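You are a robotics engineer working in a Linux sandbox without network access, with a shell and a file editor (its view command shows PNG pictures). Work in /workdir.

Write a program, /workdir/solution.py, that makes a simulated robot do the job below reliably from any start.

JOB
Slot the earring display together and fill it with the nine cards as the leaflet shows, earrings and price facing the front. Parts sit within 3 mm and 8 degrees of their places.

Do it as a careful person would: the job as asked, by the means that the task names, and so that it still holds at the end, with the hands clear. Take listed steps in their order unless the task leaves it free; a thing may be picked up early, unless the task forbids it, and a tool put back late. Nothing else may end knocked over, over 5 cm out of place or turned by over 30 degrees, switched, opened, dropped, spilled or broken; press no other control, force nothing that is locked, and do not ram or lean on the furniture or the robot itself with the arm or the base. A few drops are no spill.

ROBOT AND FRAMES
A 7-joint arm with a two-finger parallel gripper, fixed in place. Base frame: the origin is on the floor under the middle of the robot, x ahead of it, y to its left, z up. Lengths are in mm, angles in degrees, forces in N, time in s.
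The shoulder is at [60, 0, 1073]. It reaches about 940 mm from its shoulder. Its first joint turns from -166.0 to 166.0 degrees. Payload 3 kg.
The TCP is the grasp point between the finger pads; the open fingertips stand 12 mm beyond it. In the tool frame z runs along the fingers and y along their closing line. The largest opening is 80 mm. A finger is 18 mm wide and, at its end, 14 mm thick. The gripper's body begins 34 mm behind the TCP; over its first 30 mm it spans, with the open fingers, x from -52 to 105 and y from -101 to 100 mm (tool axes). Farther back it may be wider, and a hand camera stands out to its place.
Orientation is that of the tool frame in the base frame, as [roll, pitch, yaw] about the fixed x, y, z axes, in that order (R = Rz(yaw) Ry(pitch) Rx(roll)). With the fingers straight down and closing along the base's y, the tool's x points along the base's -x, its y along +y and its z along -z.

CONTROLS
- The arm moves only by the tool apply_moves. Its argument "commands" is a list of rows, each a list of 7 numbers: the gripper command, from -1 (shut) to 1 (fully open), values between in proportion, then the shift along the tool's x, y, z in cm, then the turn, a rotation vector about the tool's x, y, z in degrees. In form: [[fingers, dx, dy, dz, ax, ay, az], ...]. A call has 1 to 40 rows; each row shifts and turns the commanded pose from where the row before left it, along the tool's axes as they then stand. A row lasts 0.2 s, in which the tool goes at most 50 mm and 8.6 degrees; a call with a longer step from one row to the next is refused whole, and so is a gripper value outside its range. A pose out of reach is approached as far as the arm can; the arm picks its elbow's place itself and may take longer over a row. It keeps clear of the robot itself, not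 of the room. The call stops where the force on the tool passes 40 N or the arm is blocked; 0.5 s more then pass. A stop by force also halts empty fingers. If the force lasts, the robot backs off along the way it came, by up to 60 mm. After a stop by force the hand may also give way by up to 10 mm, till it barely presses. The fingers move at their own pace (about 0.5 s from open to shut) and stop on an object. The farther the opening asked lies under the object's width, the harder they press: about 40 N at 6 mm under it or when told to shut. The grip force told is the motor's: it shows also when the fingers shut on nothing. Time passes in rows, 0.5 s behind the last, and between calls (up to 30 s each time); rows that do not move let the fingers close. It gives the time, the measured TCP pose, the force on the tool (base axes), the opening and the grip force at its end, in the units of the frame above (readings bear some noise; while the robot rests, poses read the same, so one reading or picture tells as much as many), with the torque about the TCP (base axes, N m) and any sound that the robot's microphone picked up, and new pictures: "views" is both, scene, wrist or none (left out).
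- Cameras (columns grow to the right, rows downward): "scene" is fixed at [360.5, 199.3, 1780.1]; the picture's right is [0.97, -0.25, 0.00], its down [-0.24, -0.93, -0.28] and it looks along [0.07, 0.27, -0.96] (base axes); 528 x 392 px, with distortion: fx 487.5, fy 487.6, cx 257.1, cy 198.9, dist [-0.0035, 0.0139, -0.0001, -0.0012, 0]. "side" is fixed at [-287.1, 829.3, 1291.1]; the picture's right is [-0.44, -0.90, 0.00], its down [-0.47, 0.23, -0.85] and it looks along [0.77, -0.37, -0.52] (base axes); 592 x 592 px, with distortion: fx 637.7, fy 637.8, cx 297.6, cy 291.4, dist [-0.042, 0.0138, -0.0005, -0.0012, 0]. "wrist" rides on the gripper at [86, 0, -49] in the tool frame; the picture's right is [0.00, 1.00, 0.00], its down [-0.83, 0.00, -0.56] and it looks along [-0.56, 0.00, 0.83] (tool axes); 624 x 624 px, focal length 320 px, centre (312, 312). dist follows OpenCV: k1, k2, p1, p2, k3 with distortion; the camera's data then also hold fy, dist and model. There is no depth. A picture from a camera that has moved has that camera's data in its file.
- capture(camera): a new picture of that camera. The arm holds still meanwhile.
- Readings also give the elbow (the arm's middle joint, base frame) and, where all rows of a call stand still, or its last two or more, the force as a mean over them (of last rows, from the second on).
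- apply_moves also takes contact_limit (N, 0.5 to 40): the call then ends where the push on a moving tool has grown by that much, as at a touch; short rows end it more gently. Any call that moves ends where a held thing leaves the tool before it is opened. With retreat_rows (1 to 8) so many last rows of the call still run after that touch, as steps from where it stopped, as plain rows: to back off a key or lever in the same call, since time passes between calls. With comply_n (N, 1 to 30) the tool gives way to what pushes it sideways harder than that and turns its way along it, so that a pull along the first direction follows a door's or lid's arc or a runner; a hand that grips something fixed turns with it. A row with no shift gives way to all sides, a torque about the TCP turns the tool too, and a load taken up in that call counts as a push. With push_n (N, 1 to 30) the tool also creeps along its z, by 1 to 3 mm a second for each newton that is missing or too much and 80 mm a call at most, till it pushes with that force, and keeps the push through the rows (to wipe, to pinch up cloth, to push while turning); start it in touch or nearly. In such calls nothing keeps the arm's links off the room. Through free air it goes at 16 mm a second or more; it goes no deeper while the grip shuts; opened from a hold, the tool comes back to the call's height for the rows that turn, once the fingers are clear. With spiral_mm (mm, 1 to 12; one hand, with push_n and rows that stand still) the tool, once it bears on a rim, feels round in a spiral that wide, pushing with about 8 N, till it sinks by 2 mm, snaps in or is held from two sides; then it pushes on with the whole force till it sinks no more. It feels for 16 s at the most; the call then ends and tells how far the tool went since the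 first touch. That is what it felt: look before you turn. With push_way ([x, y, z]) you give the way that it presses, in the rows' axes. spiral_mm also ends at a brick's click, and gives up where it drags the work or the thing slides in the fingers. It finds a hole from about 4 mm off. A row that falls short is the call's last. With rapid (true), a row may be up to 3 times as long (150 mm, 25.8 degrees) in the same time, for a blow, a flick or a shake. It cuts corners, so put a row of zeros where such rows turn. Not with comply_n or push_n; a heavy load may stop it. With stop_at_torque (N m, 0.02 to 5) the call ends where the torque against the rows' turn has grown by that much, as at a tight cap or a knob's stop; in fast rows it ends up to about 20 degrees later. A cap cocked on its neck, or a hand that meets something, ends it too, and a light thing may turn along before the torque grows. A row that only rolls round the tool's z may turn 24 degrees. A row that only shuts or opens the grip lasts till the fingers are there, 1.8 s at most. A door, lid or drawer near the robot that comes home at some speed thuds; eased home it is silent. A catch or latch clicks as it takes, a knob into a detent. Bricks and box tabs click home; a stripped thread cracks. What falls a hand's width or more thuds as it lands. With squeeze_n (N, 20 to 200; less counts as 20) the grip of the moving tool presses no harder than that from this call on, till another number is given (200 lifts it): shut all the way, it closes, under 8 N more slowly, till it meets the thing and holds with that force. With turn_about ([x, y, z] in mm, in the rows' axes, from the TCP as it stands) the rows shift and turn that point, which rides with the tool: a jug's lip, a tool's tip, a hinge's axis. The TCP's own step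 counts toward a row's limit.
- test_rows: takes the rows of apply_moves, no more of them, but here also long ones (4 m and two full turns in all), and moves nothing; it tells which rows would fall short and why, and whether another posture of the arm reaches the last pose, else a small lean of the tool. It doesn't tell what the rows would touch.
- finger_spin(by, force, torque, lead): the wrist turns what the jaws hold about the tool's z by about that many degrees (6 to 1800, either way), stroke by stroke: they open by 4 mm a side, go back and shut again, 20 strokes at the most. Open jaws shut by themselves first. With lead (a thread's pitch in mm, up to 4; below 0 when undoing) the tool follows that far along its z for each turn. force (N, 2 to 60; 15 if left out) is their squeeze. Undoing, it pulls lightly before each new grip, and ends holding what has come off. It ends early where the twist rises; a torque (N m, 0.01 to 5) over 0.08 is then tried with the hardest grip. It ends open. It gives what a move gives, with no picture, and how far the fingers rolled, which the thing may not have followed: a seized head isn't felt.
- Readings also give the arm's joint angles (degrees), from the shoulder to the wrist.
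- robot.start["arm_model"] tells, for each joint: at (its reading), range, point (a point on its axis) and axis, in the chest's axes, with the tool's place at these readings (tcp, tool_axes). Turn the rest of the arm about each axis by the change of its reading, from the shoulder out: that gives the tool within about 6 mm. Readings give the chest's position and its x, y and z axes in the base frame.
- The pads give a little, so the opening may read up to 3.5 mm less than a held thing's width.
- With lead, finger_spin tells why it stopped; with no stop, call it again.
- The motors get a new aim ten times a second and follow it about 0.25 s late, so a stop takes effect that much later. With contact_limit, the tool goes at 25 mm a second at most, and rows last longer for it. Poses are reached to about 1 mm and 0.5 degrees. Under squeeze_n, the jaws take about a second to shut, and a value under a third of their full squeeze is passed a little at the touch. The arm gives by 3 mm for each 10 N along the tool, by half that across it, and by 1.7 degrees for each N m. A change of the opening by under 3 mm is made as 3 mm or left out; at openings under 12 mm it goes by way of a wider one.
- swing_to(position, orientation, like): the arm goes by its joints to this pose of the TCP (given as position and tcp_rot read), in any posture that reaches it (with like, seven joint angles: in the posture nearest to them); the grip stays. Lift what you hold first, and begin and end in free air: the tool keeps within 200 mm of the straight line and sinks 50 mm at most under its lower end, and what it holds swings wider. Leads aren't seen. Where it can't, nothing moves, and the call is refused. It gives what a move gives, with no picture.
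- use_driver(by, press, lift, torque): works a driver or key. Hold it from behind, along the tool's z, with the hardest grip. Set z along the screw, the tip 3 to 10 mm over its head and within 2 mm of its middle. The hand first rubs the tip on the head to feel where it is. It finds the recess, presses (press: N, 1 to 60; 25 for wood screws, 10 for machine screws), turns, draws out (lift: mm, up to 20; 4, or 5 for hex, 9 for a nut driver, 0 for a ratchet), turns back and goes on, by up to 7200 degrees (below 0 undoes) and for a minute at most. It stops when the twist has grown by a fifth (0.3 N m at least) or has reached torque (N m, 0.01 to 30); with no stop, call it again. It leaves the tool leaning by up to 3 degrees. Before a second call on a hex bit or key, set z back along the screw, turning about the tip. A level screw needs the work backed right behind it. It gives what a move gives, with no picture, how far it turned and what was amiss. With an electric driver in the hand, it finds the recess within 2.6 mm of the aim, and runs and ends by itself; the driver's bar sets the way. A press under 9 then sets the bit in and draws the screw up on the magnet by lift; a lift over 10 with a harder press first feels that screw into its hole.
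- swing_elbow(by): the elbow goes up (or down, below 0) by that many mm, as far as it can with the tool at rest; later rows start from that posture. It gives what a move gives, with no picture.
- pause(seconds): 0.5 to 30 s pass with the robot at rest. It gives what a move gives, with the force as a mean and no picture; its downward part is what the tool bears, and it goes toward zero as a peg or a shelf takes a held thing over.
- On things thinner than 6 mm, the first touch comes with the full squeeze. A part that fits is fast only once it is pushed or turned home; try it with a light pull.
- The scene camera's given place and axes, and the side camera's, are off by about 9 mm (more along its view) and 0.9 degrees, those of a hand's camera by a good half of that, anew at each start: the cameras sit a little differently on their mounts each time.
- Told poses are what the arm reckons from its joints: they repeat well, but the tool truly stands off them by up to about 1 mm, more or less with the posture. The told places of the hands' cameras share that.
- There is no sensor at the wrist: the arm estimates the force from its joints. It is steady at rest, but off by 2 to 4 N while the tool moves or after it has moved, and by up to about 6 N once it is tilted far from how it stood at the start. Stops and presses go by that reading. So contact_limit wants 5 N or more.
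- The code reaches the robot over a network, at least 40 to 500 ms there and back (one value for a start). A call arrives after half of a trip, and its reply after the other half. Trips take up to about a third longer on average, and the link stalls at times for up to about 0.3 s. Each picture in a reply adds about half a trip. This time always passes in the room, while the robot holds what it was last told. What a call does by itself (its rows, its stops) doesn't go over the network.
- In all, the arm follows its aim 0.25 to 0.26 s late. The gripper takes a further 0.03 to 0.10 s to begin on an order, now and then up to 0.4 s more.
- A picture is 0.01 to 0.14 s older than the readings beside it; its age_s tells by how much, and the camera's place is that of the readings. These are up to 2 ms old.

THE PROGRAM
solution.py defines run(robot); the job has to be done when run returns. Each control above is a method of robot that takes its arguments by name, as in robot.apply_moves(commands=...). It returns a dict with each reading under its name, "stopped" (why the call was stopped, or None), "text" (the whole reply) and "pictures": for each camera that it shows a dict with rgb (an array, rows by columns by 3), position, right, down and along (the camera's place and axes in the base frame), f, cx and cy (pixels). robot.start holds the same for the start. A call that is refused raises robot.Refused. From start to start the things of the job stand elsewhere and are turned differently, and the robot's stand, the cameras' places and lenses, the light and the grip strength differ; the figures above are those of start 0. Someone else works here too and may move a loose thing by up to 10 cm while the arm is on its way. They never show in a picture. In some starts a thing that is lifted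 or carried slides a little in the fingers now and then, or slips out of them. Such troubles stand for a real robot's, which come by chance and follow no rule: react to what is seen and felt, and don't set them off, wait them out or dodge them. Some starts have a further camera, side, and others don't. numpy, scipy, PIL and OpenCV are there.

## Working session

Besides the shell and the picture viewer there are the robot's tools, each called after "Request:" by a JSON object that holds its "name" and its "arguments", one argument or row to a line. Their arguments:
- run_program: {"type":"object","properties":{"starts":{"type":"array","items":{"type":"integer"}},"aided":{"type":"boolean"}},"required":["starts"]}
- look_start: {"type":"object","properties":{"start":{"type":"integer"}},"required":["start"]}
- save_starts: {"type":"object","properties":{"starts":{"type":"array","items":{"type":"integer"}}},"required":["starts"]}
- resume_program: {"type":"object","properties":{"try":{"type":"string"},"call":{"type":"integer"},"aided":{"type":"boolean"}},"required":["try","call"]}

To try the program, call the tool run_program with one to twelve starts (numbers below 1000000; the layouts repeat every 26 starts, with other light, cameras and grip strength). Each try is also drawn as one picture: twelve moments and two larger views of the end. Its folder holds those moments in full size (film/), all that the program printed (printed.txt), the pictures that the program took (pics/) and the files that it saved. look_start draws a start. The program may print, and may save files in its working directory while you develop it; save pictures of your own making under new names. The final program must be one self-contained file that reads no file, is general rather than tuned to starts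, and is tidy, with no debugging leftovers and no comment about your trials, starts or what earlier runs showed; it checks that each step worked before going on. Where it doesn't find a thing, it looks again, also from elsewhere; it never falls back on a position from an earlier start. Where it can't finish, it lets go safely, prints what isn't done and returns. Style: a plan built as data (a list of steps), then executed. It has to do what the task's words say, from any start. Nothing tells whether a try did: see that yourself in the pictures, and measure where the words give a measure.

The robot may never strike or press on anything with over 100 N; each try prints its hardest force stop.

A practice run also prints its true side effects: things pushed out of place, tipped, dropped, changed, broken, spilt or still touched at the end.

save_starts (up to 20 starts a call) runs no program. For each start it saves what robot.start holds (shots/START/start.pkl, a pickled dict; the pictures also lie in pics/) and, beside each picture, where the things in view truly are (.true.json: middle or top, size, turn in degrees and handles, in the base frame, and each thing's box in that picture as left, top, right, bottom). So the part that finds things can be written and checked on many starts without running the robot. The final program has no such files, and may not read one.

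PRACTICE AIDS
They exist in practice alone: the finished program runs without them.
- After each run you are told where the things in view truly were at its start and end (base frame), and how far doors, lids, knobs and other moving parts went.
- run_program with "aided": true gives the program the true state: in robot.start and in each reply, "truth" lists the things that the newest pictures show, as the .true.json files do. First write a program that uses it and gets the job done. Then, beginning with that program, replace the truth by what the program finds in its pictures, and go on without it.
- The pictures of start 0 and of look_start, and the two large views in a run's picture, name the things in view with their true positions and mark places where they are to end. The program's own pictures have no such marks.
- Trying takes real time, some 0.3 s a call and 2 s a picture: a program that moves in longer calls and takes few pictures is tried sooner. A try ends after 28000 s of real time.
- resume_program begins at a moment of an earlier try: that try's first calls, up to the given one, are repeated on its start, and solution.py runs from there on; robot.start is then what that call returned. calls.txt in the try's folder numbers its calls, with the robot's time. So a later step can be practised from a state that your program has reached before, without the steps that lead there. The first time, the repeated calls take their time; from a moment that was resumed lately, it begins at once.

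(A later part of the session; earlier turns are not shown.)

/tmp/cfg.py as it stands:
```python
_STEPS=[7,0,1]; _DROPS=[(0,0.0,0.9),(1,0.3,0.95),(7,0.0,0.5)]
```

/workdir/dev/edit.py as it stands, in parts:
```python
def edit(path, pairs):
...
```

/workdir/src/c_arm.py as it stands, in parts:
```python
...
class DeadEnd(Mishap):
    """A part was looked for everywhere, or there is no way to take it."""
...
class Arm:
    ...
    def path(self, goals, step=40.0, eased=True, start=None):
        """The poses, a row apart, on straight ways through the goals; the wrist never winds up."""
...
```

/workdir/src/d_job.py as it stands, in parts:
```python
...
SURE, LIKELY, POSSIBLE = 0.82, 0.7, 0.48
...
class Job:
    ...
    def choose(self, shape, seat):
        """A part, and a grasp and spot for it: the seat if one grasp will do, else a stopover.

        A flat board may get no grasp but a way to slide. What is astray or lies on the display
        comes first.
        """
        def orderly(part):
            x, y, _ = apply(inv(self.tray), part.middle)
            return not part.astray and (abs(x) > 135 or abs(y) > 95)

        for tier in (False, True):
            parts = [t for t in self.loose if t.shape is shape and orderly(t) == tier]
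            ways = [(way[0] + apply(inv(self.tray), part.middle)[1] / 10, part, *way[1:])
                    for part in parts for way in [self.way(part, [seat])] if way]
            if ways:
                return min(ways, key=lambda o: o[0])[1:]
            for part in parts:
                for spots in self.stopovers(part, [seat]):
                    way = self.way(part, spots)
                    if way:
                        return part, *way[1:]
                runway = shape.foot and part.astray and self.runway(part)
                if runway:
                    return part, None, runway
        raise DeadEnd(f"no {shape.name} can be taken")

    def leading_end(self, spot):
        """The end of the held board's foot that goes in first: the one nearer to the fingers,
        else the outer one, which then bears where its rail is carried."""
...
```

```bash
cd /workdir && cat src/c_arm.py dev/hooks.py dev/x_drop.py dev/x_some.py dev/x_all.py; cat lg.sh rc.sh
```

```text
# ---------------------------------------------------------------- moving

WRIST_MIDDLE, WRIST_RANGE = -45.0, 160.0
CAMERA = (86, 0, -49)
SHOULDER, ARM_LENGTH, HAND_LENGTH, WRIST_OFFSET = np.array([60, 0, 1073]), 716.0, 207.0, 88.0


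class Mishap(Exception):
    """Something went wrong that a new look and a new try may mend."""


class DeadEnd(Mishap):
    """A part was looked for everywhere, or there is no way to take it."""


def hand(x, y, z, yaw=0.0, pitch=0.0):
    """A pose of the tool, fingers down. At yaw 0 they close along x and the camera looks to +y.

    A positive pitch raises the camera's side of the hand.
    """
    return shift(x, y, z) @ spin(z=yaw + 90) @ spin(y=180) @ spin(y=pitch)


def spare_reach(tool):
    """How much farther the arm could stretch with the tool at this pose."""
    x, y, z = apply(inv(tool), SHOULDER)
    return ARM_LENGTH - np.hypot(z + HAND_LENGTH, np.hypot(x, y) - WRIST_OFFSET)


def lean(tool):
    return between(tool[:3, 2], (0, 0, -1))


def backed_off(tool, by):
    """The tool, drawn that far upward along the faces of its pads."""
    up = tool[2, :3] * (1, 0, 1)
    return tool @ shift(*by * up / norm(up))


class Arm:
    """The arm and its camera; held is the part in the fingers, at its pose in the tool frame."""

    def __init__(self, robot):
        self.robot, self.mount = robot, np.eye(4)
        self.opening = min(robot.start["finger_gap"], 80.0)
        self.held, self.held_gap = None, 0.0
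        self.read(robot.start)

    def read(self, reply):
        rotation = Rotation.from_euler("xyz", reply["tcp_rot"], degrees=True).as_matrix()
        self.T = pose(rotation, reply["position"])
        self.gap, self.joints = reply["finger_gap"], reply["joint angles"]
        self.stopped = reply["stopped"]
        if self.held and self.gap < min(self.held_gap, self.held.shape.width) / 4:
            name, self.held = self.held.shape.name, None
            raise Mishap(f"the {name} slipped out of the fingers")

    def wrist_at(self, tool):
        """How far from its middle the last joint would about be with the tool at this pose."""
        return wrap(self.joints[6] - WRIST_MIDDLE + heading(tool[:3, 3]) - heading(self.T[:3, 3])
                    - heading(tool[:3, 1]) + heading(self.T[:3, 1]))

    def path(self, goals, step=40.0, eased=True, start=None):
        """The poses, a row apart, on straight ways through the goals; the wrist never winds up."""
        path = [self.T if start is None else start]
        for goal in goals:
            start = path[-1]
            yaw = self.wrist_at(start) - self.wrist_at(goal) \
                + wrap(heading(goal[:3, 3]) - heading(start[:3, 3]))
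            tilt = rotvec(inv(start) @ spin(z=-yaw) @ goal)
            way = goal[:3, 3] - start[:3, 3]
            size = max(norm(way) / step, (abs(yaw) + norm(tilt)) / 8.0)
            count = max(1, int(np.ceil(size * (1.3 if eased else 1))))
            for t in np.arange(1, count + 1) / count:
                t -= 0.3 * eased * np.sin(2 * np.pi * t) / (2 * np.pi)
                rotation = (spin(z=yaw * t) @ start @ spin(*tilt * t))[:3, :3]
                path.append(pose(rotation, start[:3, 3] + way * t))
        return path

    def follow(self, path, **options):
        steps = [inv(a) @ b for a, b in zip(path, path[1:])]
        rows = [[self.opening / 40 - 1, *map(float, s[:3, 3] / 10), *map(float, rotvec(s))]
                for s in steps]
        for first in range(0, len(rows), 40):
            self.read(self.robot.apply_moves(commands=rows[first:first + 40], **options))
            if self.stopped:
                return False
        miss = inv(path[-1]) @ self.T
        return norm(miss[:3, 3]) < 6 and norm(rotvec(miss)) < 3

    def move(self, *goals, step=40.0):
        """Goes through the poses in free air; tells whether it got to the last."""
        return self.follow(self.path(goals, step))

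    def feel(self, goal, limit=7.0, step=5.0):
        """Goes slowly to the pose; tells whether it got there without a touch."""
        return self.follow(self.path([goal], step, eased=False), contact_limit=limit)

    def settle(self, goal, tip, within=0.3, tries=5):
        """Nudges the tool until its point tip is over that point's place in the goal."""
        for _ in range(tries):
            miss = apply(goal, tip) - apply(self.T, tip)
            tilt = rotvec(goal @ inv(self.T))
            if norm(miss[:2]) < within and abs(miss[2]) < 1 and np.abs(tilt).max() < 0.45:
                return
            tilt = np.where(np.abs(tilt) > 0.25, tilt, 0)
            self.move(shift(*0.75 * miss) @ about(apply(self.T, tip), spin(*0.75 * tilt)) @ self.T)

    def raise_elbow(self):
        """Over many moves the elbow drifts aside, which would cost the arm its reach."""
        if abs(self.joints[2]) > 30:
            self.read(self.robot.swing_elbow(by=300))

    def grip(self, opening):
        self.opening, self.held = opening, None
        self.follow([self.T, self.T])
        self.held_gap = self.gap

    def shot(self):
        picture = self.robot.capture(camera="wrist")["pictures"]["wrist"]
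        return Shot(picture, self.T, self.gap, self.mount)


# ======== development hooks
import pickle as _pk, time as _time
_n=[0]; _log=open('log.txt','a'); _job=[None]; _t0=_time.time()
def _fmt(a):
    if isinstance(a,(np.ndarray,tuple,list)) and len(a) and not isinstance(a[0],str): return '('+' '.join('%.1f'%v for v in np.ravel(a))+')'
    if isinstance(a,(float,np.floating)): return '%.2f'%a
    return str(a)
def note(*a):
    print('[s%d c%d]'%(_n[0],_calls[0]),*map(_fmt,a),file=_log,flush=True)
_calls=[0]
_shot=Arm.shot
def _save_shot(self):
    _r=self.robot.capture(camera='wrist'); s=Shot(_r['pictures']['wrist'],self.T,self.gap,self.mount); _n[0]+=1; _calls[0]+=1; s.n=_n[0]; j=_job[0]
    state=dict(tray=j.tray,loose=[(t.shape.name,t.T,t.racked,t.astray) for t in j.loose],joints=self.joints,placed={k:(t.shape.name,t.T) for k,t in j.placed.items()},held=self.held and (self.held.shape.name,self.held.T),emptied=[(t.shape.name,t.T) for t in j.emptied])
    _pk.dump(dict(pic=dict(rgb=s.rgb,f=s.f,cx=312.,cy=312.,position=s.told[:3,3],right=s.told[:3,0],down=s.told[:3,1],along=s.told[:3,2]),tool=s.tool,gap=self.gap,mount=self.mount,state=state,truth=_r.get('truth')),open(f's{_n[0]:03d}.pkl','wb'))
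    return s
Arm.shot=_save_shot
_read=Arm.read
def _log_read(self,reply):
    _calls[0]+=1; self.reply=reply
    t=reply.get('text','')
    if (reply['stopped'] and 'as much as was asked' not in t): note('   reply:',reply['stopped'][8:70],'gap',reply['finger_gap'],'F',np.array(reply['wrist_force']))
    open('replies.txt','a').write('c%d %s\n'%(_calls[0],t.replace('\n',' | ')))
    _read(self,reply)
Arm.read=_log_read
_init=Job.__init__
def _keep(self,robot):
    _job[0]=self; _init(self,robot)
Job.__init__=_keep
def print(*a,_p=print,**k):
    if 'file' in k or str(a[0]).startswith(('All is','Not done','Stopped')) or _LOUD: _p(*a,**k)
    else: _p(*a,file=open('said.txt','a'))
_LOUD=False

# ======== induced drops (practice only)
import os as _os
_rng=np.random.default_rng(int.from_bytes(_os.urandom(4),'little'))
_DROP={}          # step name -> fraction of the carry
_now=[None]
_put=Job.put
def _drop_put(self,spot):
    name=_now[0]
    if name in _DROP and norm(spot.T[:3,3]-self.seat(next(s for s in PLAN if s.name==name)).T[:3,3])<1:
        u=_DROP.pop(name); arm=self.arm; follow=Arm.follow
        def dropping(a,path,**o):
            Arm.follow=follow
            k=int(np.clip(round(u*(len(path)-1)),1,len(path)-1)); path=list(path[:k+3]); path+=[path[-1]]*2
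            steps=[inv(x)@y for x,y in zip(path,path[1:])]
            rows=[[(0 if i<k-1 else a.held.shape.width+10)/40-1,*map(float,s[:3,3]/10),*map(float,rotvec(s))] for i,s in enumerate(steps)]
            held,a.held=a.held,None
            for f in range(0,len(rows),40): a.read(a.robot.apply_moves(commands=rows[f:f+40]))
            note('DROP',name,u,apply(inv(self.tray),(path[k]@held.T)[:3,3]))
            a.grip(0)
            raise Mishap(f"the {held.shape.name} slipped out of the fingers")
        Arm.follow=dropping
    return _put(self,spot)
Job.put=_drop_put
_attempt=Job.attempt
def _named(self,step):
    _now[0]=step.name; return _attempt(self,step)
Job.attempt=_named

def run(robot):
    job=Job(robot); job.find_base(); job.survey()
    for i,lo,hi in _DROPS: _DROP[PLAN[i].name]=_rng.uniform(lo,hi)
    for i in _STEPS:
        step=PLAN[i]; note('==',step.name)
        job.carry_out(step)
        if step.name not in job.placed:
            note('GAVE UP')
            if i<5: break
    job.stand_down(); job.travel(job.tray@hand(40,-50,250,0,10)); job.arm.shot(); note('PHOTO')

_run=run
def run(robot):
    for i,lo,hi in _DROPS: _DROP[PLAN[i].name]=_rng.uniform(lo,hi)
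    global PLAN_ALL
    _run(robot)
    j=_job[0]; j.travel(j.tray@hand(40,-50,250,0,10)); j.arm.shot(); note('PHOTO')
#!/usr/bin/env python3
"""lg.sh RUN [all|step]: the steps of a run in which something stood out."""
import sys,re,glob
full=len(sys.argv)>2
for path in sorted(glob.glob(f'/workdir/runs/{sys.argv[1]}')):
    steps=[[]]; print('##',path[14:])
    for l in open(f'{path}/log.txt'):
        tag,_,t=l.strip().partition('] ')
        if t.startswith('=='): steps.append([])
        steps[-1].append((tag[1:],t))
    for st in steps:
        T=[t for _,t in st]; why=[]
        n=lambda k:sum(t.startswith(k) for t in T)
        if n('MISHAP') or n('in (')>3 or n('home')>2 or n('look')>3 or n('stopover') or n('search'): why.append('!')
        num=lambda t:[float(x) for x in re.findall(r'-?\d+\.\d+',t)]
        for t in T:
            v=num(t)
            if t.startswith('in hand') and (abs(v[2])>2 or max(v[6:8])<0.5): why.append('hand z%.1f q%.2f/%.2f'%(v[2],v[6],v[7]))
            if t.startswith('track') and max(map(abs,v[:2]))>1.5 and v[6]>.7: why.append('track %.1f %.1f'%tuple(v[:2]))
            if t.startswith('support') and (max(map(abs,v[:2]))>1.8 or v[6]<0.8): why.append(t)
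            if t.startswith('check') and (v[0]>2.2 or v[2]<0.8): why.append(t)
            if t.startswith('review') and (v[3]>2 or v[5]<0.7): why.append(t[:26]+' %.1f q%.2f'%(v[3],v[5]))
        if full and (sys.argv[2]=='all' or sys.argv[2] in T[0]):
            print(' '.join(f'[{a}] {t[:150]}' if t.startswith(('==','MISHAP','in hand','look')) else t[:150] for a,t in st if not t.startswith(('found','review'))))
        elif why and not full:
            print(T[0][3:].replace(' card of the','').replace(' row','')[:20],f'[{st[0][0]}]',' ; '.join([w for w in why if w!='!'][:5]),'| in',n('in ('),'home',n('home'),'look',n('look'),*[t[7:] for t in T if t.startswith('MISHAP')][:4],*['stopover']*n('stopover'),*['search']*(n('search')>0))
    if not full: print('ins',''.join(str(min(9,sum(t.startswith('in (') for _,t in st))) for st in steps[1:]),'homes',''.join(str(min(9,sum(t.startswith('home') for _,t in st))) for st in steps[1:]),open(f'{path}/printed.txt').read().strip().split('\n')[-1][:60])
#!/usr/bin/env python3
"""rc.sh RUN [step]: compact story of the steps with a mishap."""
import sys,re,glob
for path in sorted(glob.glob(f'/workdir/runs/{sys.argv[1]}')):
    steps=[[]]; print('##',path[14:])
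    for l in open(f'{path}/log.txt'):
        tag,_,t=l.strip().partition('] ')
        if t.startswith('=='): steps.append([])
        steps[-1].append((tag[1:].split()[0],t.strip(),tag[1:].split()[1]))
    for st in steps[1:]:
        if not any(t.startswith('MISHAP') for _,t,_ in st) or len(sys.argv)>2 and sys.argv[2] not in st[0][1]: continue
        out=[]; on=False; nin=0
        for s,t,c in st:
            v=[float(x) for x in re.findall(r'-?\d+\.\d+',t)]; r=lambda a:'('+' '.join('%.0f'%x for x in a)+')'; r1=lambda a:'('+' '.join('%.1f'%x for x in a).replace('0.','.').replace('-.0','0').replace('.0','')+')'
            if t.startswith('=='): out.append(t[3:].replace(' card of the','').replace(' row','')+':')
            if t.startswith('MISHAP'):
                on=True; out.append(f'[{s}]!'+re.sub(r'the |\w+ card |out of the fingers','',t[7:])[:34])
            if t.startswith('reply') and 'left the tool' not in t: out.append(f'[{c} {t[7:].split("tool")[-1][:26]}]')
            if not on: continue
            if t.startswith('search'): out.append('srch%.2f'%v[-1])
            if t.startswith('stray'): out[-1]+='/%.2f'%v[-1]
            if t.startswith('lies'): out.append(f'\n  [{s}]lies{r(v[:3])}n{r1(v[3:6])}top{r1(v[6:9])}q{v[9]}')
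            if t.startswith('grasp'): out.append(f'G{r(v[:3])}{r1(v[3:6])}l{v[6]:.0f}')
            if t.startswith('grip'): out.append(f'[{c}]gap{v[0]}')
            if t.startswith('slide'): out.append(f'[{c}]slide{r(v[:2])}>{r(v[3:5])}{v[-1]:.0f}deg')
            if t.startswith('slid '): out.append(f'slid{r(v[:3])}')
            if t.startswith('stopover'): out.append(f'stop{r(v[:3])}')
            if t.startswith('in ('): out.append('in%.0f'%v[-1])
            if t.startswith('home'): out.append('h%.0f'%v[-1])
            if t.startswith('check') and v[2]>0.4: out.append('CHECK%.1f/%.0f/%.2f'%tuple(v))
            if t.startswith('GAVE'): out.append('GAVE UP')
        print(' '.join(out))
```

```bash
cd /workdir && sed -n 305,377p src/d_job.py; ./rc.sh '051_start14' | cut -c1-1500
```

```text
        self.grasp, self.origin, self.lost = None, [], []
        self.phantoms, self.shunned, self.troubled = [], [], None

    # What stands where

    @property
    def tray(self):
        return self.base.T

    def parts(self, but=None):
        return [t.solid for t in (*self.loose, *self.placed.values()) if t is not but]

    def racks(self):
        return [t.rack for t in self.loose + self.emptied if t.racked]

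    def obstacles(self, but=None):
        return self.parts(but) + self.racks() + [(self.tray @ LEAFLET_POSE, LEAFLET)]

    def solids(self, but=None):
        return self.obstacles(but) + [(self.tray, GROUND)]

    def hiders(self, but=None):
        held = self.arm.held
        return self.parts(but) + self.racks() \
            + ([(self.arm.T @ held.T, held.shape.boxes)] if held else [])

    def missing(self, shape):
        return sum(step.shape is shape and step.name not in self.placed for step in PLAN) \
            - sum(t.shape is shape for t in self.loose)

    def seat(self, step):
        return Spot(self.placed[step.support], step.seat, step.depth)

    def ground(self, around, reach, step):
        """Places on the tray, the base and the table, about a point of the tray's frame."""
        x, y = (grid(span(reach[0], step), span(reach[1], step)) + around[:2]).T
        z = np.where(off_mat(x, y) < RIM + 6, 0, -TABLE_DROP) + 14 * (abs(x) < 125) * (abs(y) < 85)
        return apply(self.tray, np.c_[x, y, z][y > TABLE_EDGE])

    # Finding things

    def find_tray(self):
        """Roughly the tray's frame; the arm goes aside if it may be hiding it."""
        arm = self.arm
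        home = shift(*arm.T[:2, 3] * (360 / norm(arm.T[:2, 3]) - 1), 30) @ arm.T
        yield tray_in(self.robot.start["pictures"]["scene"])
        for aside in (45, -45, 80):
            arm.move(spin(z=aside) @ home)
            yield tray_in(self.robot.capture(camera="scene")["pictures"]["scene"])

    def find_base(self):
        """Finds the display's base, and with it how the hand camera really sits on its mount."""
        arm = self.arm
        for tray in (tray for tray, score in self.find_tray() if score > 0.35):
            arm.move(tray @ hand(0, -20, 270))
            shots = [arm.shot()]
            firsts = [base_in(shots[0], tray, 45, 56, 4.5)]
            note("first", firsts[0].quality)
            if firsts[0].quality < POSSIBLE:
                continue
            tray = levelled(firsts[0].T)
            for view in BASE_VIEWS:
                arm.move(tray @ view)
                shots.append(arm.shot())
                firsts.append(base_in(shots[-1], tray, 24, 24, 1.5))
            base = fit(Thing(BASE, tray), shots, [], (10, 10, 10, 1, 1, 3), tray, (2.5, 3, 2, 2),
                       firsts, mount_sigmas=(5, 5, 5, 0.6, 0.6, 0.6))
            note("base", base.T[:3, 3], rotvec(base.T), base.quality, shots[0].mount[:3, 3])
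            if base.quality > LIKELY:
                arm.mount, self.base.T = shots[0].mount, levelled(base.T)
                return
            arm.move(tray @ hand(0, -20, 270))
        raise Mishap("the display's base can't be found")
## 051_start14
plaque: [s11]!plaque slipped  [s15]!no plaque can be taken [s19]!no plaque can be taken GAVE UP
left side: [s30]!side slipped  srch0.31/0.92 
  [s46]lies(-181 32 19)n(-.1 -.3 -1)top(-1 .2 0)q0.91 G(-2 -12 28)(.3 1 0)l1 [c122]gap54.7 stop(91 0 17) srch0.11/0.91 
  [s58]lies(45 -1 17)n(0 0 -1)top(-1 0 )q0.93 G(40 -13 76)(0 .6 -.8)l50 [c155]gap39.0 in10 in4 h-0 CHECK1.1/0/0.93
right side: [s70]!side slipped  srch0.18/0.94 
  [s86]lies(5 10 16)n(0 0 1)top(.8 -.5 )q0.93 G(40 13 76)( -.8 -.6)l35 [c242]gap39.0 in8 in3 h-1 CHECK0.7/0/0.92
```

```bash
cd /workdir && ls runs | wc -l; cat runs/0[3-5]*/log.txt 2>/dev/null | grep ' found ' | awk '{n=$4; if ($5=="card") n=$4" card"; q=$NF; b=int(q*20)/20; c[n" "b]++} END{for(k in c) print k, c[k]}' | sort | column -c 160; grep found runs/051_start14/log.txt | grep plaque
```

```text
107
[s8 c18] found plaque (275.0 -54.5 -0.1) 0.99
[s15 c39] found plaque (278.3 -32.6 -0.0) 0.71
[s19 c48] found plaque (273.4 -32.6 0.0) 0.74bash: column: command not found
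```

```bash
cd /workdir && cat runs/0[3-5]*/log.txt 2>/dev/null | grep ' found ' | awk '{n=$4; if ($5=="card") n=$4"card"; q=$NF; b=int(q*20)/20; c[n" "b]++} END{for(k in c) print k, c[k]}' | sort | tr '\n' ';'; echo; cat runs/0[3-5]*/log.txt | grep ' found ' | awk '$NF<0.85' | cut -d' ' -f4- | head -30
```

```text
blackcard 0.7 7;blackcard 0.75 10;blackcard 0.8 29;blackcard 0.85 28;blackcard 0.9 73;blackcard 0.95 90;blackcard 1 1;cone 0.8 1;cone 0.85 5;cone 0.9 19;cone 0.95 41;cone 1 74;pinkcard 0.7 2;pinkcard 0.75 1;pinkcard 0.8 4;pinkcard 0.85 2;pinkcard 0.9 11;pinkcard 0.95 69;pinkcard 1 149;plaque 0.7 6;plaque 0.75 2;plaque 0.8 2;plaque 0.95 28;plaque 1 26;rail 0.8 1;rail 0.85 15;rail 0.9 32;rail 0.95 123;rail 1 22;side 0.7 1;side 0.75 14;side 0.8 16;side 0.85 15;side 0.9 16;side 0.95 2;tealcard 0.7 1;tealcard 0.75 6;tealcard 0.8 5;tealcard 0.85 18;tealcard 0.9 46;tealcard 0.95 159;tealcard 1 1;
black card (350.5 95.2 -0.1) 0.83
side (-275.1 95.2 -0.1) 0.79
teal card (274.8 -10.5 0.1) 0.75
black card (350.5 95.4 -0.1) 0.83
side (-274.7 98.6 -0.2) 0.82
black card (351.7 46.2 -0.1) 0.79
black card (351.5 96.3 -0.1) 0.73
teal card (274.9 44.7 -0.0) 0.77
side (-274.9 95.1 -0.1) 0.75
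side (-275.0 94.9 -0.0) 0.84
black card (349.6 92.4 -0.1) 0.84
side (-275.0 95.1 -0.0) 0.84
side (-274.6 95.4 -0.0) 0.79
black card (351.3 97.1 -0.2) 0.82
side (-274.9 94.5 -0.0) 0.80
side (-274.9 94.2 -0.2) 0.80
side (-275.1 94.7 -0.2) 0.76
black card (349.9 96.2 -0.1) 0.82
side (-275.4 95.0 -0.1) 0.83
black card (349.3 -3.2 -0.1) 0.80
black card (349.8 -2.9 -0.1) 0.80
black card (350.1 96.1 -0.1) 0.84
pink card (186.3 54.3 0.2) 0.78
teal card (260.8 59.2 -0.1) 0.76
black card (337.6 69.2 -0.3) 0.77
black card (340.9 19.5 -0.1) 0.70
pink card (174.1 73.6 -0.2) 0.71
plaque (266.1 -39.7 0.0) 0.76
pink card (190.9 4.0 -0.1) 0.83
black card (336.3 66.0 -0.1) 0.82
```

```bash
cd /workdir && cat dev/edit.py && python3 - <<'E'
import sys; sys.path.insert(0,'dev')
from edit import edit
edit('src/d_job.py',[('''                    return part, None, runway
        raise DeadEnd(f"no {shape.name} can be taken")
''','''                    return part, None, runway
        self.phantoms += 2 * [replace(t) for t in self.loose
                              if t.shape is shape and not t.astray and t.quality < SURE]
        raise DeadEnd(f"no {shape.name} can be taken")
''')])
E
echo '_STEPS=[7,0,1,2,8,9,10]; _DROPS=[(7,0.0,0.9),(8,0.0,0.95),(9,0.0,0.95),(10,0.0,0.5)]' > /tmp/cfg.py; ./build.sh dev/x_drop.py dev/x_some.py /tmp/cfg.py
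```

```text
def edit(path, pairs):
    s=open(path).read()
    for a,b in pairs:
        if isinstance(a,tuple):
            i=s.index(a[0]); j=s.index(a[1],i); s=s[:i]+b+s[j:]
        else:
            assert s.count(a)==1,(path,a,s.count(a)); s=s.replace(a,b)
    open(path,'w').write(s)
```

Request:
{"name": "run_program", "arguments": {
  "starts": [14,1,2,6,7,8],
  "aided": true
}}

```text
start 14: the program ran to its end; ended at 1353 s after 498 calls; force stops 0; side effects: none; picture: runs/052_start14/film.png
truly, at the start (base frame, mm): stepped side middle [394.0, 614.0, 805.0], turned -135.0 degrees; stepped side middle [426.0, 646.0, 805.0], turned -135.0 degrees; slotted rail middle [298.0, 513.0, 769.0], turned -44.0 degrees; pink display card middle [688.0, 237.0, 795.0], turned -45.0 degrees; teal display card middle [742.0, 184.0, 795.0], turned -45.0 degrees; black display card middle [795.0, 130.0, 795.0], turned -45.0 degrees; slotted rail middle [329.0, 545.0, 769.0], turned -46.0 degrees; teal display card middle [777.0, 219.0, 795.0], turned -45.0 degrees; black display card middle [831.0, 165.0, 795.0], turned -45.0 degrees; pink display card middle [724.0, 272.0, 795.0], turned -45.0 degrees; slotted rail middle [361.0, 576.0, 769.0], turned -45.0 degrees; black display card middle [866.0, 201.0, 795.0], turned -45.0 degrees; pink display card middle [759.0, 308.0, 795.0], turned -45.0 degrees; teal display card middle [813.0, 254.0, 795.0], turned -45.0 degrees; price plaque middle [709.0, 151.0, 776.0], turned -45.0 degrees; ring cone middle [600.0, 203.0, 784.0], turned 120.0 degrees
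truly, at the end (base frame, mm): stepped side middle [502.0, 459.0, 809.0], turned -45.0 degrees; stepped side middle [629.0, 332.0, 809.0], turned -45.0 degrees; slotted rail middle [536.0, 366.0, 794.0], turned -45.0 degrees; pink display card middle [484.0, 412.0, 830.0], turned -45.0 degrees; teal display card middle [649.0, 230.0, 766.0], turned 46.0 degrees; black display card middle [583.0, 313.0, 830.0], turned -45.0 degrees; slotted rail middle [330.0, 545.0, 769.0], turned -46.0 degrees; teal display card middle [533.0, 363.0, 830.0], turned -45.0 degrees; black display card middle [830.0, 165.0, 795.0], turned -45.0 degrees; pink display card middle [723.0, 272.0, 795.0], turned -45.0 degrees; slotted rail middle [361.0, 576.0, 769.0], turned -45.0 degrees; black display card middle [866.0, 200.0, 795.0], turned -45.0 degrees; pink display card middle [759.0, 307.0, 795.0], turned -45.0 degrees; teal display card middle [812.0, 254.0, 795.0], turned -45.0 degrees; price plaque middle [708.0, 186.0, 765.0], turned -45.0 degrees; ring cone middle [601.0, 203.0, 784.0], turned 120.0 degrees

start 1: the program ran to its end; ended at 2273 s after 877 calls; force stops 0; side effects: ed card01 on the floor; picture: runs/052_start1/film.png
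truly, at the start (base frame, mm): stepped side middle [253.0, 755.0, 805.0], turned -135.0 degrees; stepped side middle [285.0, 787.0, 805.0], turned -135.0 degrees; slotted rail middle [156.0, 654.0, 769.0], turned -44.0 degrees; pink display card middle [547.0, 378.0, 795.0], turned -45.0 degrees; teal display card middle [600.0, 325.0, 795.0], turned -45.0 degrees; black display card middle [654.0, 271.0, 795.0], turned -45.0 degrees; slotted rail middle [188.0, 686.0, 769.0], turned -46.0 degrees; teal display card middle [636.0, 360.0, 795.0], turned -45.0 degrees; black display card middle [689.0, 307.0, 795.0], turned -45.0 degrees; pink display card middle [582.0, 414.0, 795.0], turned -45.0 degrees; slotted rail middle [220.0, 718.0, 769.0], turned -45.0 degrees; black display card middle [725.0, 342.0, 795.0], turned -45.0 degrees; pink display card middle [618.0, 449.0, 795.0], turned -45.0 degrees; teal display card middle [671.0, 396.0, 795.0], turned -45.0 degrees; price plaque middle [568.0, 292.0, 776.0], turned -45.0 degrees; ring cone middle [493.0, 288.0, 784.0], turned 140.0 degrees
truly, at the end (base frame, mm): stepped side middle [360.0, 601.0, 809.0], turned -45.0 degrees; stepped side middle [487.0, 473.0, 809.0], turned -45.0 degrees; slotted rail middle [394.0, 507.0, 794.0], turned -45.0 degrees; pink display card middle [494.0, 368.0, 764.0], turned -12.0 degrees; teal display card middle [67.0, 140.0, 3.0], turned 16.0 degrees; black display card middle [517.0, 366.0, 770.0], turned -138.0 degrees; slotted rail middle [188.0, 686.0, 769.0], turned -46.0 degrees; teal display card middle [391.0, 504.0, 830.0], turned -45.0 degrees; black display card middle [689.0, 306.0, 795.0], turned -45.0 degrees; pink display card middle [341.0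, 553.0, 830.0], turned -45.0 degrees; slotted rail middle [220.0, 718.0, 769.0], turned -45.0 degrees; black display card middle [724.0, 342.0, 795.0], turned -45.0 degrees; pink display card middle [617.0, 448.0, 795.0], turned -45.0 degrees; teal display card middle [671.0, 395.0, 795.0], turned -45.0 degrees; price plaque middle [364.0, 479.0, 780.0], turned -45.0 degrees; ring cone middle [493.0, 288.0, 784.0], turned 140.0 degrees

start 2: the program ran to its end; ended at 2787 s after 1171 calls; force stops 1, the hardest at 46 N; side effects: ed card01 on the floor; picture: runs/052_start2/film.png
truly, at the start (base frame, mm): stepped side middle [289.0, 720.0, 805.0], turned -135.0 degrees; stepped side middle [320.0, 752.0, 805.0], turned -135.0 degrees; slotted rail middle [192.0, 619.0, 769.0], turned -44.0 degrees; pink display card middle [582.0, 343.0, 795.0], turned -45.0 degrees; teal display card middle [636.0, 289.0, 795.0], turned -45.0 degrees; black display card middle [689.0, 236.0, 795.0], turned -45.0 degrees; slotted rail middle [223.0, 651.0, 769.0], turned -46.0 degrees; teal display card middle [671.0, 325.0, 795.0], turned -45.0 degrees; black display card middle [725.0, 271.0, 795.0], turned -45.0 degrees; pink display card middle [618.0, 378.0, 795.0], turned -45.0 degrees; slotted rail middle [255.0, 682.0, 769.0], turned -45.0 degrees; black display card middle [760.0, 307.0, 795.0], turned -45.0 degrees; pink display card middle [653.0, 414.0, 795.0], turned -45.0 degrees; teal display card middle [707.0, 360.0, 795.0], turned -45.0 degrees; price plaque middle [603.0, 257.0, 776.0], turned -45.0 degrees; ring cone middle [582.0, 224.0, 784.0], turned -156.0 degrees
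truly, at the end (base frame, mm): stepped side middle [390.0, 561.0, 809.0], turned -52.0 degrees; stepped side middle [502.0, 419.0, 809.0], turned -52.0 degrees; slotted rail middle [413.0, 464.0, 794.0], turned -52.0 degrees; pink display card middle [370.0, 520.0, 830.0], turned -52.0 degrees; teal display card middle [132.0, 230.0, 3.0], turned 94.0 degrees; black display card middle [670.0, 224.0, 768.0], turned -51.0 degrees; slotted rail middle [224.0, 650.0, 769.0], turned -46.0 degrees; teal display card middle [454.0, 502.0, 776.0], turned -46.0 degrees; black display card middle [727.0, 278.0, 800.0], turned -44.0 degrees; pink display card middle [618.0, 378.0, 795.0], turned -45.0 degrees; slotted rail middle [256.0, 682.0, 769.0], turned -45.0 degrees; black display card middle [789.0, 335.0, 770.0], turned -45.0 degrees; pink display card middle [653.0, 413.0, 795.0], turned -45.0 degrees; teal display card middle [458.0, 493.0, 781.0], turned -48.0 degrees; price plaque middle [381.0, 439.0, 780.0], turned -52.0 degrees; ring cone middle [583.0, 224.0, 784.0], turned -156.0 degrees

start 6: the program ran to its end; ended at 817 s after 358 calls; force stops 0; side effects: none; picture: runs/052_start6/film.png
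truly, at the start (base frame, mm): stepped side middle [394.0, 685.0, 805.0], turned -135.0 degrees; stepped side middle [426.0, 716.0, 805.0], turned -135.0 degrees; slotted rail middle [298.0, 583.0, 769.0], turned -44.0 degrees; pink display card middle [688.0, 308.0, 795.0], turned -45.0 degrees; teal display card middle [742.0, 254.0, 795.0], turned -45.0 degrees; black display card middle [795.0, 201.0, 795.0], turned -45.0 degrees; slotted rail middle [329.0, 615.0, 769.0], turned -46.0 degrees; teal display card middle [777.0, 290.0, 795.0], turned -45.0 degrees; black display card middle [831.0, 236.0, 795.0], turned -45.0 degrees; pink display card middle [724.0, 343.0, 795.0], turned -45.0 degrees; slotted rail middle [361.0, 647.0, 769.0], turned -45.0 degrees; black display card middle [866.0, 271.0, 795.0], turned -45.0 degrees; pink display card middle [759.0, 378.0, 795.0], turned -45.0 degrees; teal display card middle [813.0, 325.0, 795.0], turned -45.0 degrees; price plaque middle [709.0, 221.0, 776.0], turned -45.0 degrees; ring cone middle [575.0, 268.0, 784.0], turned -144.0 degrees
truly, at the end (base frame, mm): stepped side middle [502.0, 529.0, 809.0], turned -45.0 degrees; stepped side middle [629.0, 402.0, 809.0], turned -45.0 degrees; slotted rail middle [536.0, 436.0, 794.0], turned -45.0 degrees; pink display card middle [466.0, 436.0, 789.0], turned -46.0 degrees; teal display card middle [643.0, 289.0, 762.0], turned -45.0 degrees; black display card middle [582.0, 384.0, 830.0], turned -45.0 degrees; slotted rail middle [329.0, 615.0, 769.0], turned -46.0 degrees; teal display card middle [532.0, 433.0, 830.0], turned -45.0 degrees; black display card middle [829.0, 235.0, 795.0], turned -45.0 degrees; pink display card middle [483.0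, 483.0, 830.0], turned -45.0 degrees; slotted rail middle [361.0, 647.0, 769.0], turned -45.0 degrees; black display card middle [865.0, 270.0, 795.0], turned -45.0 degrees; pink display card middle [758.0, 377.0, 795.0], turned -45.0 degrees; teal display card middle [811.0, 324.0, 795.0], turned -45.0 degrees; price plaque middle [507.0, 408.0, 780.0], turned -45.0 degrees; ring cone middle [574.0, 268.0, 784.0], turned -144.0 degrees

start 7: the program crashed; ended at 4334 s after 1934 calls; force stops 0; side effects: none; picture: runs/052_start7/film.png
truly, at the start (base frame, mm): stepped side middle [253.0, 755.0, 805.0], turned -135.0 degrees; stepped side middle [285.0, 787.0, 805.0], turned -135.0 degrees; slotted rail middle [156.0, 654.0, 769.0], turned -44.0 degrees; pink display card middle [547.0, 378.0, 795.0], turned -45.0 degrees; teal display card middle [600.0, 325.0, 795.0], turned -45.0 degrees; black display card middle [654.0, 271.0, 795.0], turned -45.0 degrees; slotted rail middle [188.0, 686.0, 769.0], turned -46.0 degrees; teal display card middle [636.0, 360.0, 795.0], turned -45.0 degrees; black display card middle [689.0, 307.0, 795.0], turned -45.0 degrees; pink display card middle [582.0, 414.0, 795.0], turned -45.0 degrees; slotted rail middle [220.0, 718.0, 769.0], turned -45.0 degrees; black display card middle [725.0, 342.0, 795.0], turned -45.0 degrees; pink display card middle [618.0, 449.0, 795.0], turned -45.0 degrees; teal display card middle [671.0, 396.0, 795.0], turned -45.0 degrees; price plaque middle [568.0, 292.0, 776.0], turned -45.0 degrees; ring cone middle [463.0, 327.0, 784.0], turned -86.0 degrees
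truly, at the end (base frame, mm): stepped side middle [359.0, 599.0, 809.0], turned -45.0 degrees; stepped side middle [487.0, 472.0, 809.0], turned -45.0 degrees; slotted rail middle [394.0, 506.0, 794.0], turned -45.0 degrees; pink display card middle [407.0, 469.0, 805.0], turned -43.0 degrees; teal display card middle [599.0, 323.0, 795.0], turned -45.0 degrees; black display card middle [652.0, 270.0, 795.0], turned -45.0 degrees; slotted rail middle [188.0, 686.0, 769.0], turned -46.0 degrees; teal display card middle [634.0, 359.0, 795.0], turned -45.0 degrees; black display card middle [688.0, 305.0, 795.0], turned -45.0 degrees; pink display card middle [581.0, 412.0, 795.0], turned -45.0 degrees; slotted rail middle [220.0, 718.0, 769.0], turned -45.0 degrees; black display card middle [723.0, 340.0, 795.0], turned -45.0 degrees; pink display card middle [616.0, 447.0, 795.0], turned -45.0 degrees; teal display card middle [670.0, 394.0, 795.0], turned -45.0 degrees; price plaque middle [363.0, 477.0, 780.0], turned -45.0 degrees; ring cone middle [462.0, 327.0, 784.0], turned -87.0 degrees
Traceback (most recent call last):
  File "solution.py", line 1917, in run
    job.stand_down(); job.travel(job.tray@hand(40,-50,250,0,10)); job.arm.shot(); note('PHOTO')
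    ~~~~~~~~~~~~~~^^
  File "solution.py", line 1825, in stand_down
    self.travel(self.tray @ PARKED)
    ~~~~~~~~~~~^^^^^^^^^^^^^^^^^^^^
  File "solution.py", line 1399, in travel
    raise Mishap(f"the arm did not get there ({arm.stopped or 'out of reach'})")
<run_path>.Mishap: the arm did not get there (out of reach)

start 8: the program ran to its end; ended at 1757 s after 655 calls; force stops 0; side effects: none; picture: runs/052_start8/film.png
truly, at the start (base frame, mm): stepped side middle [324.0, 684.0, 805.0], turned -135.0 degrees; stepped side middle [356.0, 716.0, 805.0], turned -135.0 degrees; slotted rail middle [164.0, 626.0, 769.0], turned -40.0 degrees; pink display card middle [618.0, 308.0, 795.0], turned -45.0 degrees; teal display card middle [671.0, 254.0, 795.0], turned -45.0 degrees; black display card middle [725.0, 201.0, 795.0], turned -45.0 degrees; slotted rail middle [259.0, 615.0, 769.0], turned -46.0 degrees; teal display card middle [707.0, 289.0, 795.0], turned -45.0 degrees; black display card middle [760.0, 236.0, 795.0], turned -45.0 degrees; pink display card middle [653.0, 343.0, 795.0], turned -45.0 degrees; slotted rail middle [291.0, 647.0, 769.0], turned -45.0 degrees; black display card middle [795.0, 271.0, 795.0], turned -45.0 degrees; pink display card middle [689.0, 378.0, 795.0], turned -45.0 degrees; teal display card middle [742.0, 325.0, 795.0], turned -45.0 degrees; price plaque middle [639.0, 221.0, 776.0], turned -45.0 degrees; ring cone middle [528.0, 257.0, 784.0], turned 22.0 degrees
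truly, at the end (base frame, mm): stepped side middle [431.0, 529.0, 809.0], turned -45.0 degrees; stepped side middle [558.0, 402.0, 809.0], turned -45.0 degrees; slotted rail middle [465.0, 436.0, 794.0], turned -45.0 degrees; pink display card middle [375.0, 390.0, 764.0], turned -70.0 degrees; teal display card middle [461.0, 433.0, 830.0], turned -45.0 degrees; black display card middle [632.0, 236.0, 770.0], turned -44.0 degrees; slotted rail middle [259.0, 615.0, 769.0], turned -46.0 degrees; teal display card middle [705.0, 288.0, 795.0], turned -45.0 degrees; black display card middle [511.0, 384.0, 830.0], turned -45.0 degrees; pink display card middle [412.0, 483.0, 830.0], turned -45.0 degrees; slotted rail middle [291.0, 647.0, 769.0], turned -45.0 degrees; black display card middle [794.0, 270.0, 795.0], turned -45.0 degrees; pink display card middle [687.0, 377.0, 795.0], turned -45.0 degrees; teal display card middle [741.0, 324.0, 795.0], turned -45.0 degrees; price plaque middle [435.0, 407.0, 780.0], turned -45.0 degrees; ring cone middle [527.0, 257.0, 784.0], turned 22.0 degrees
```

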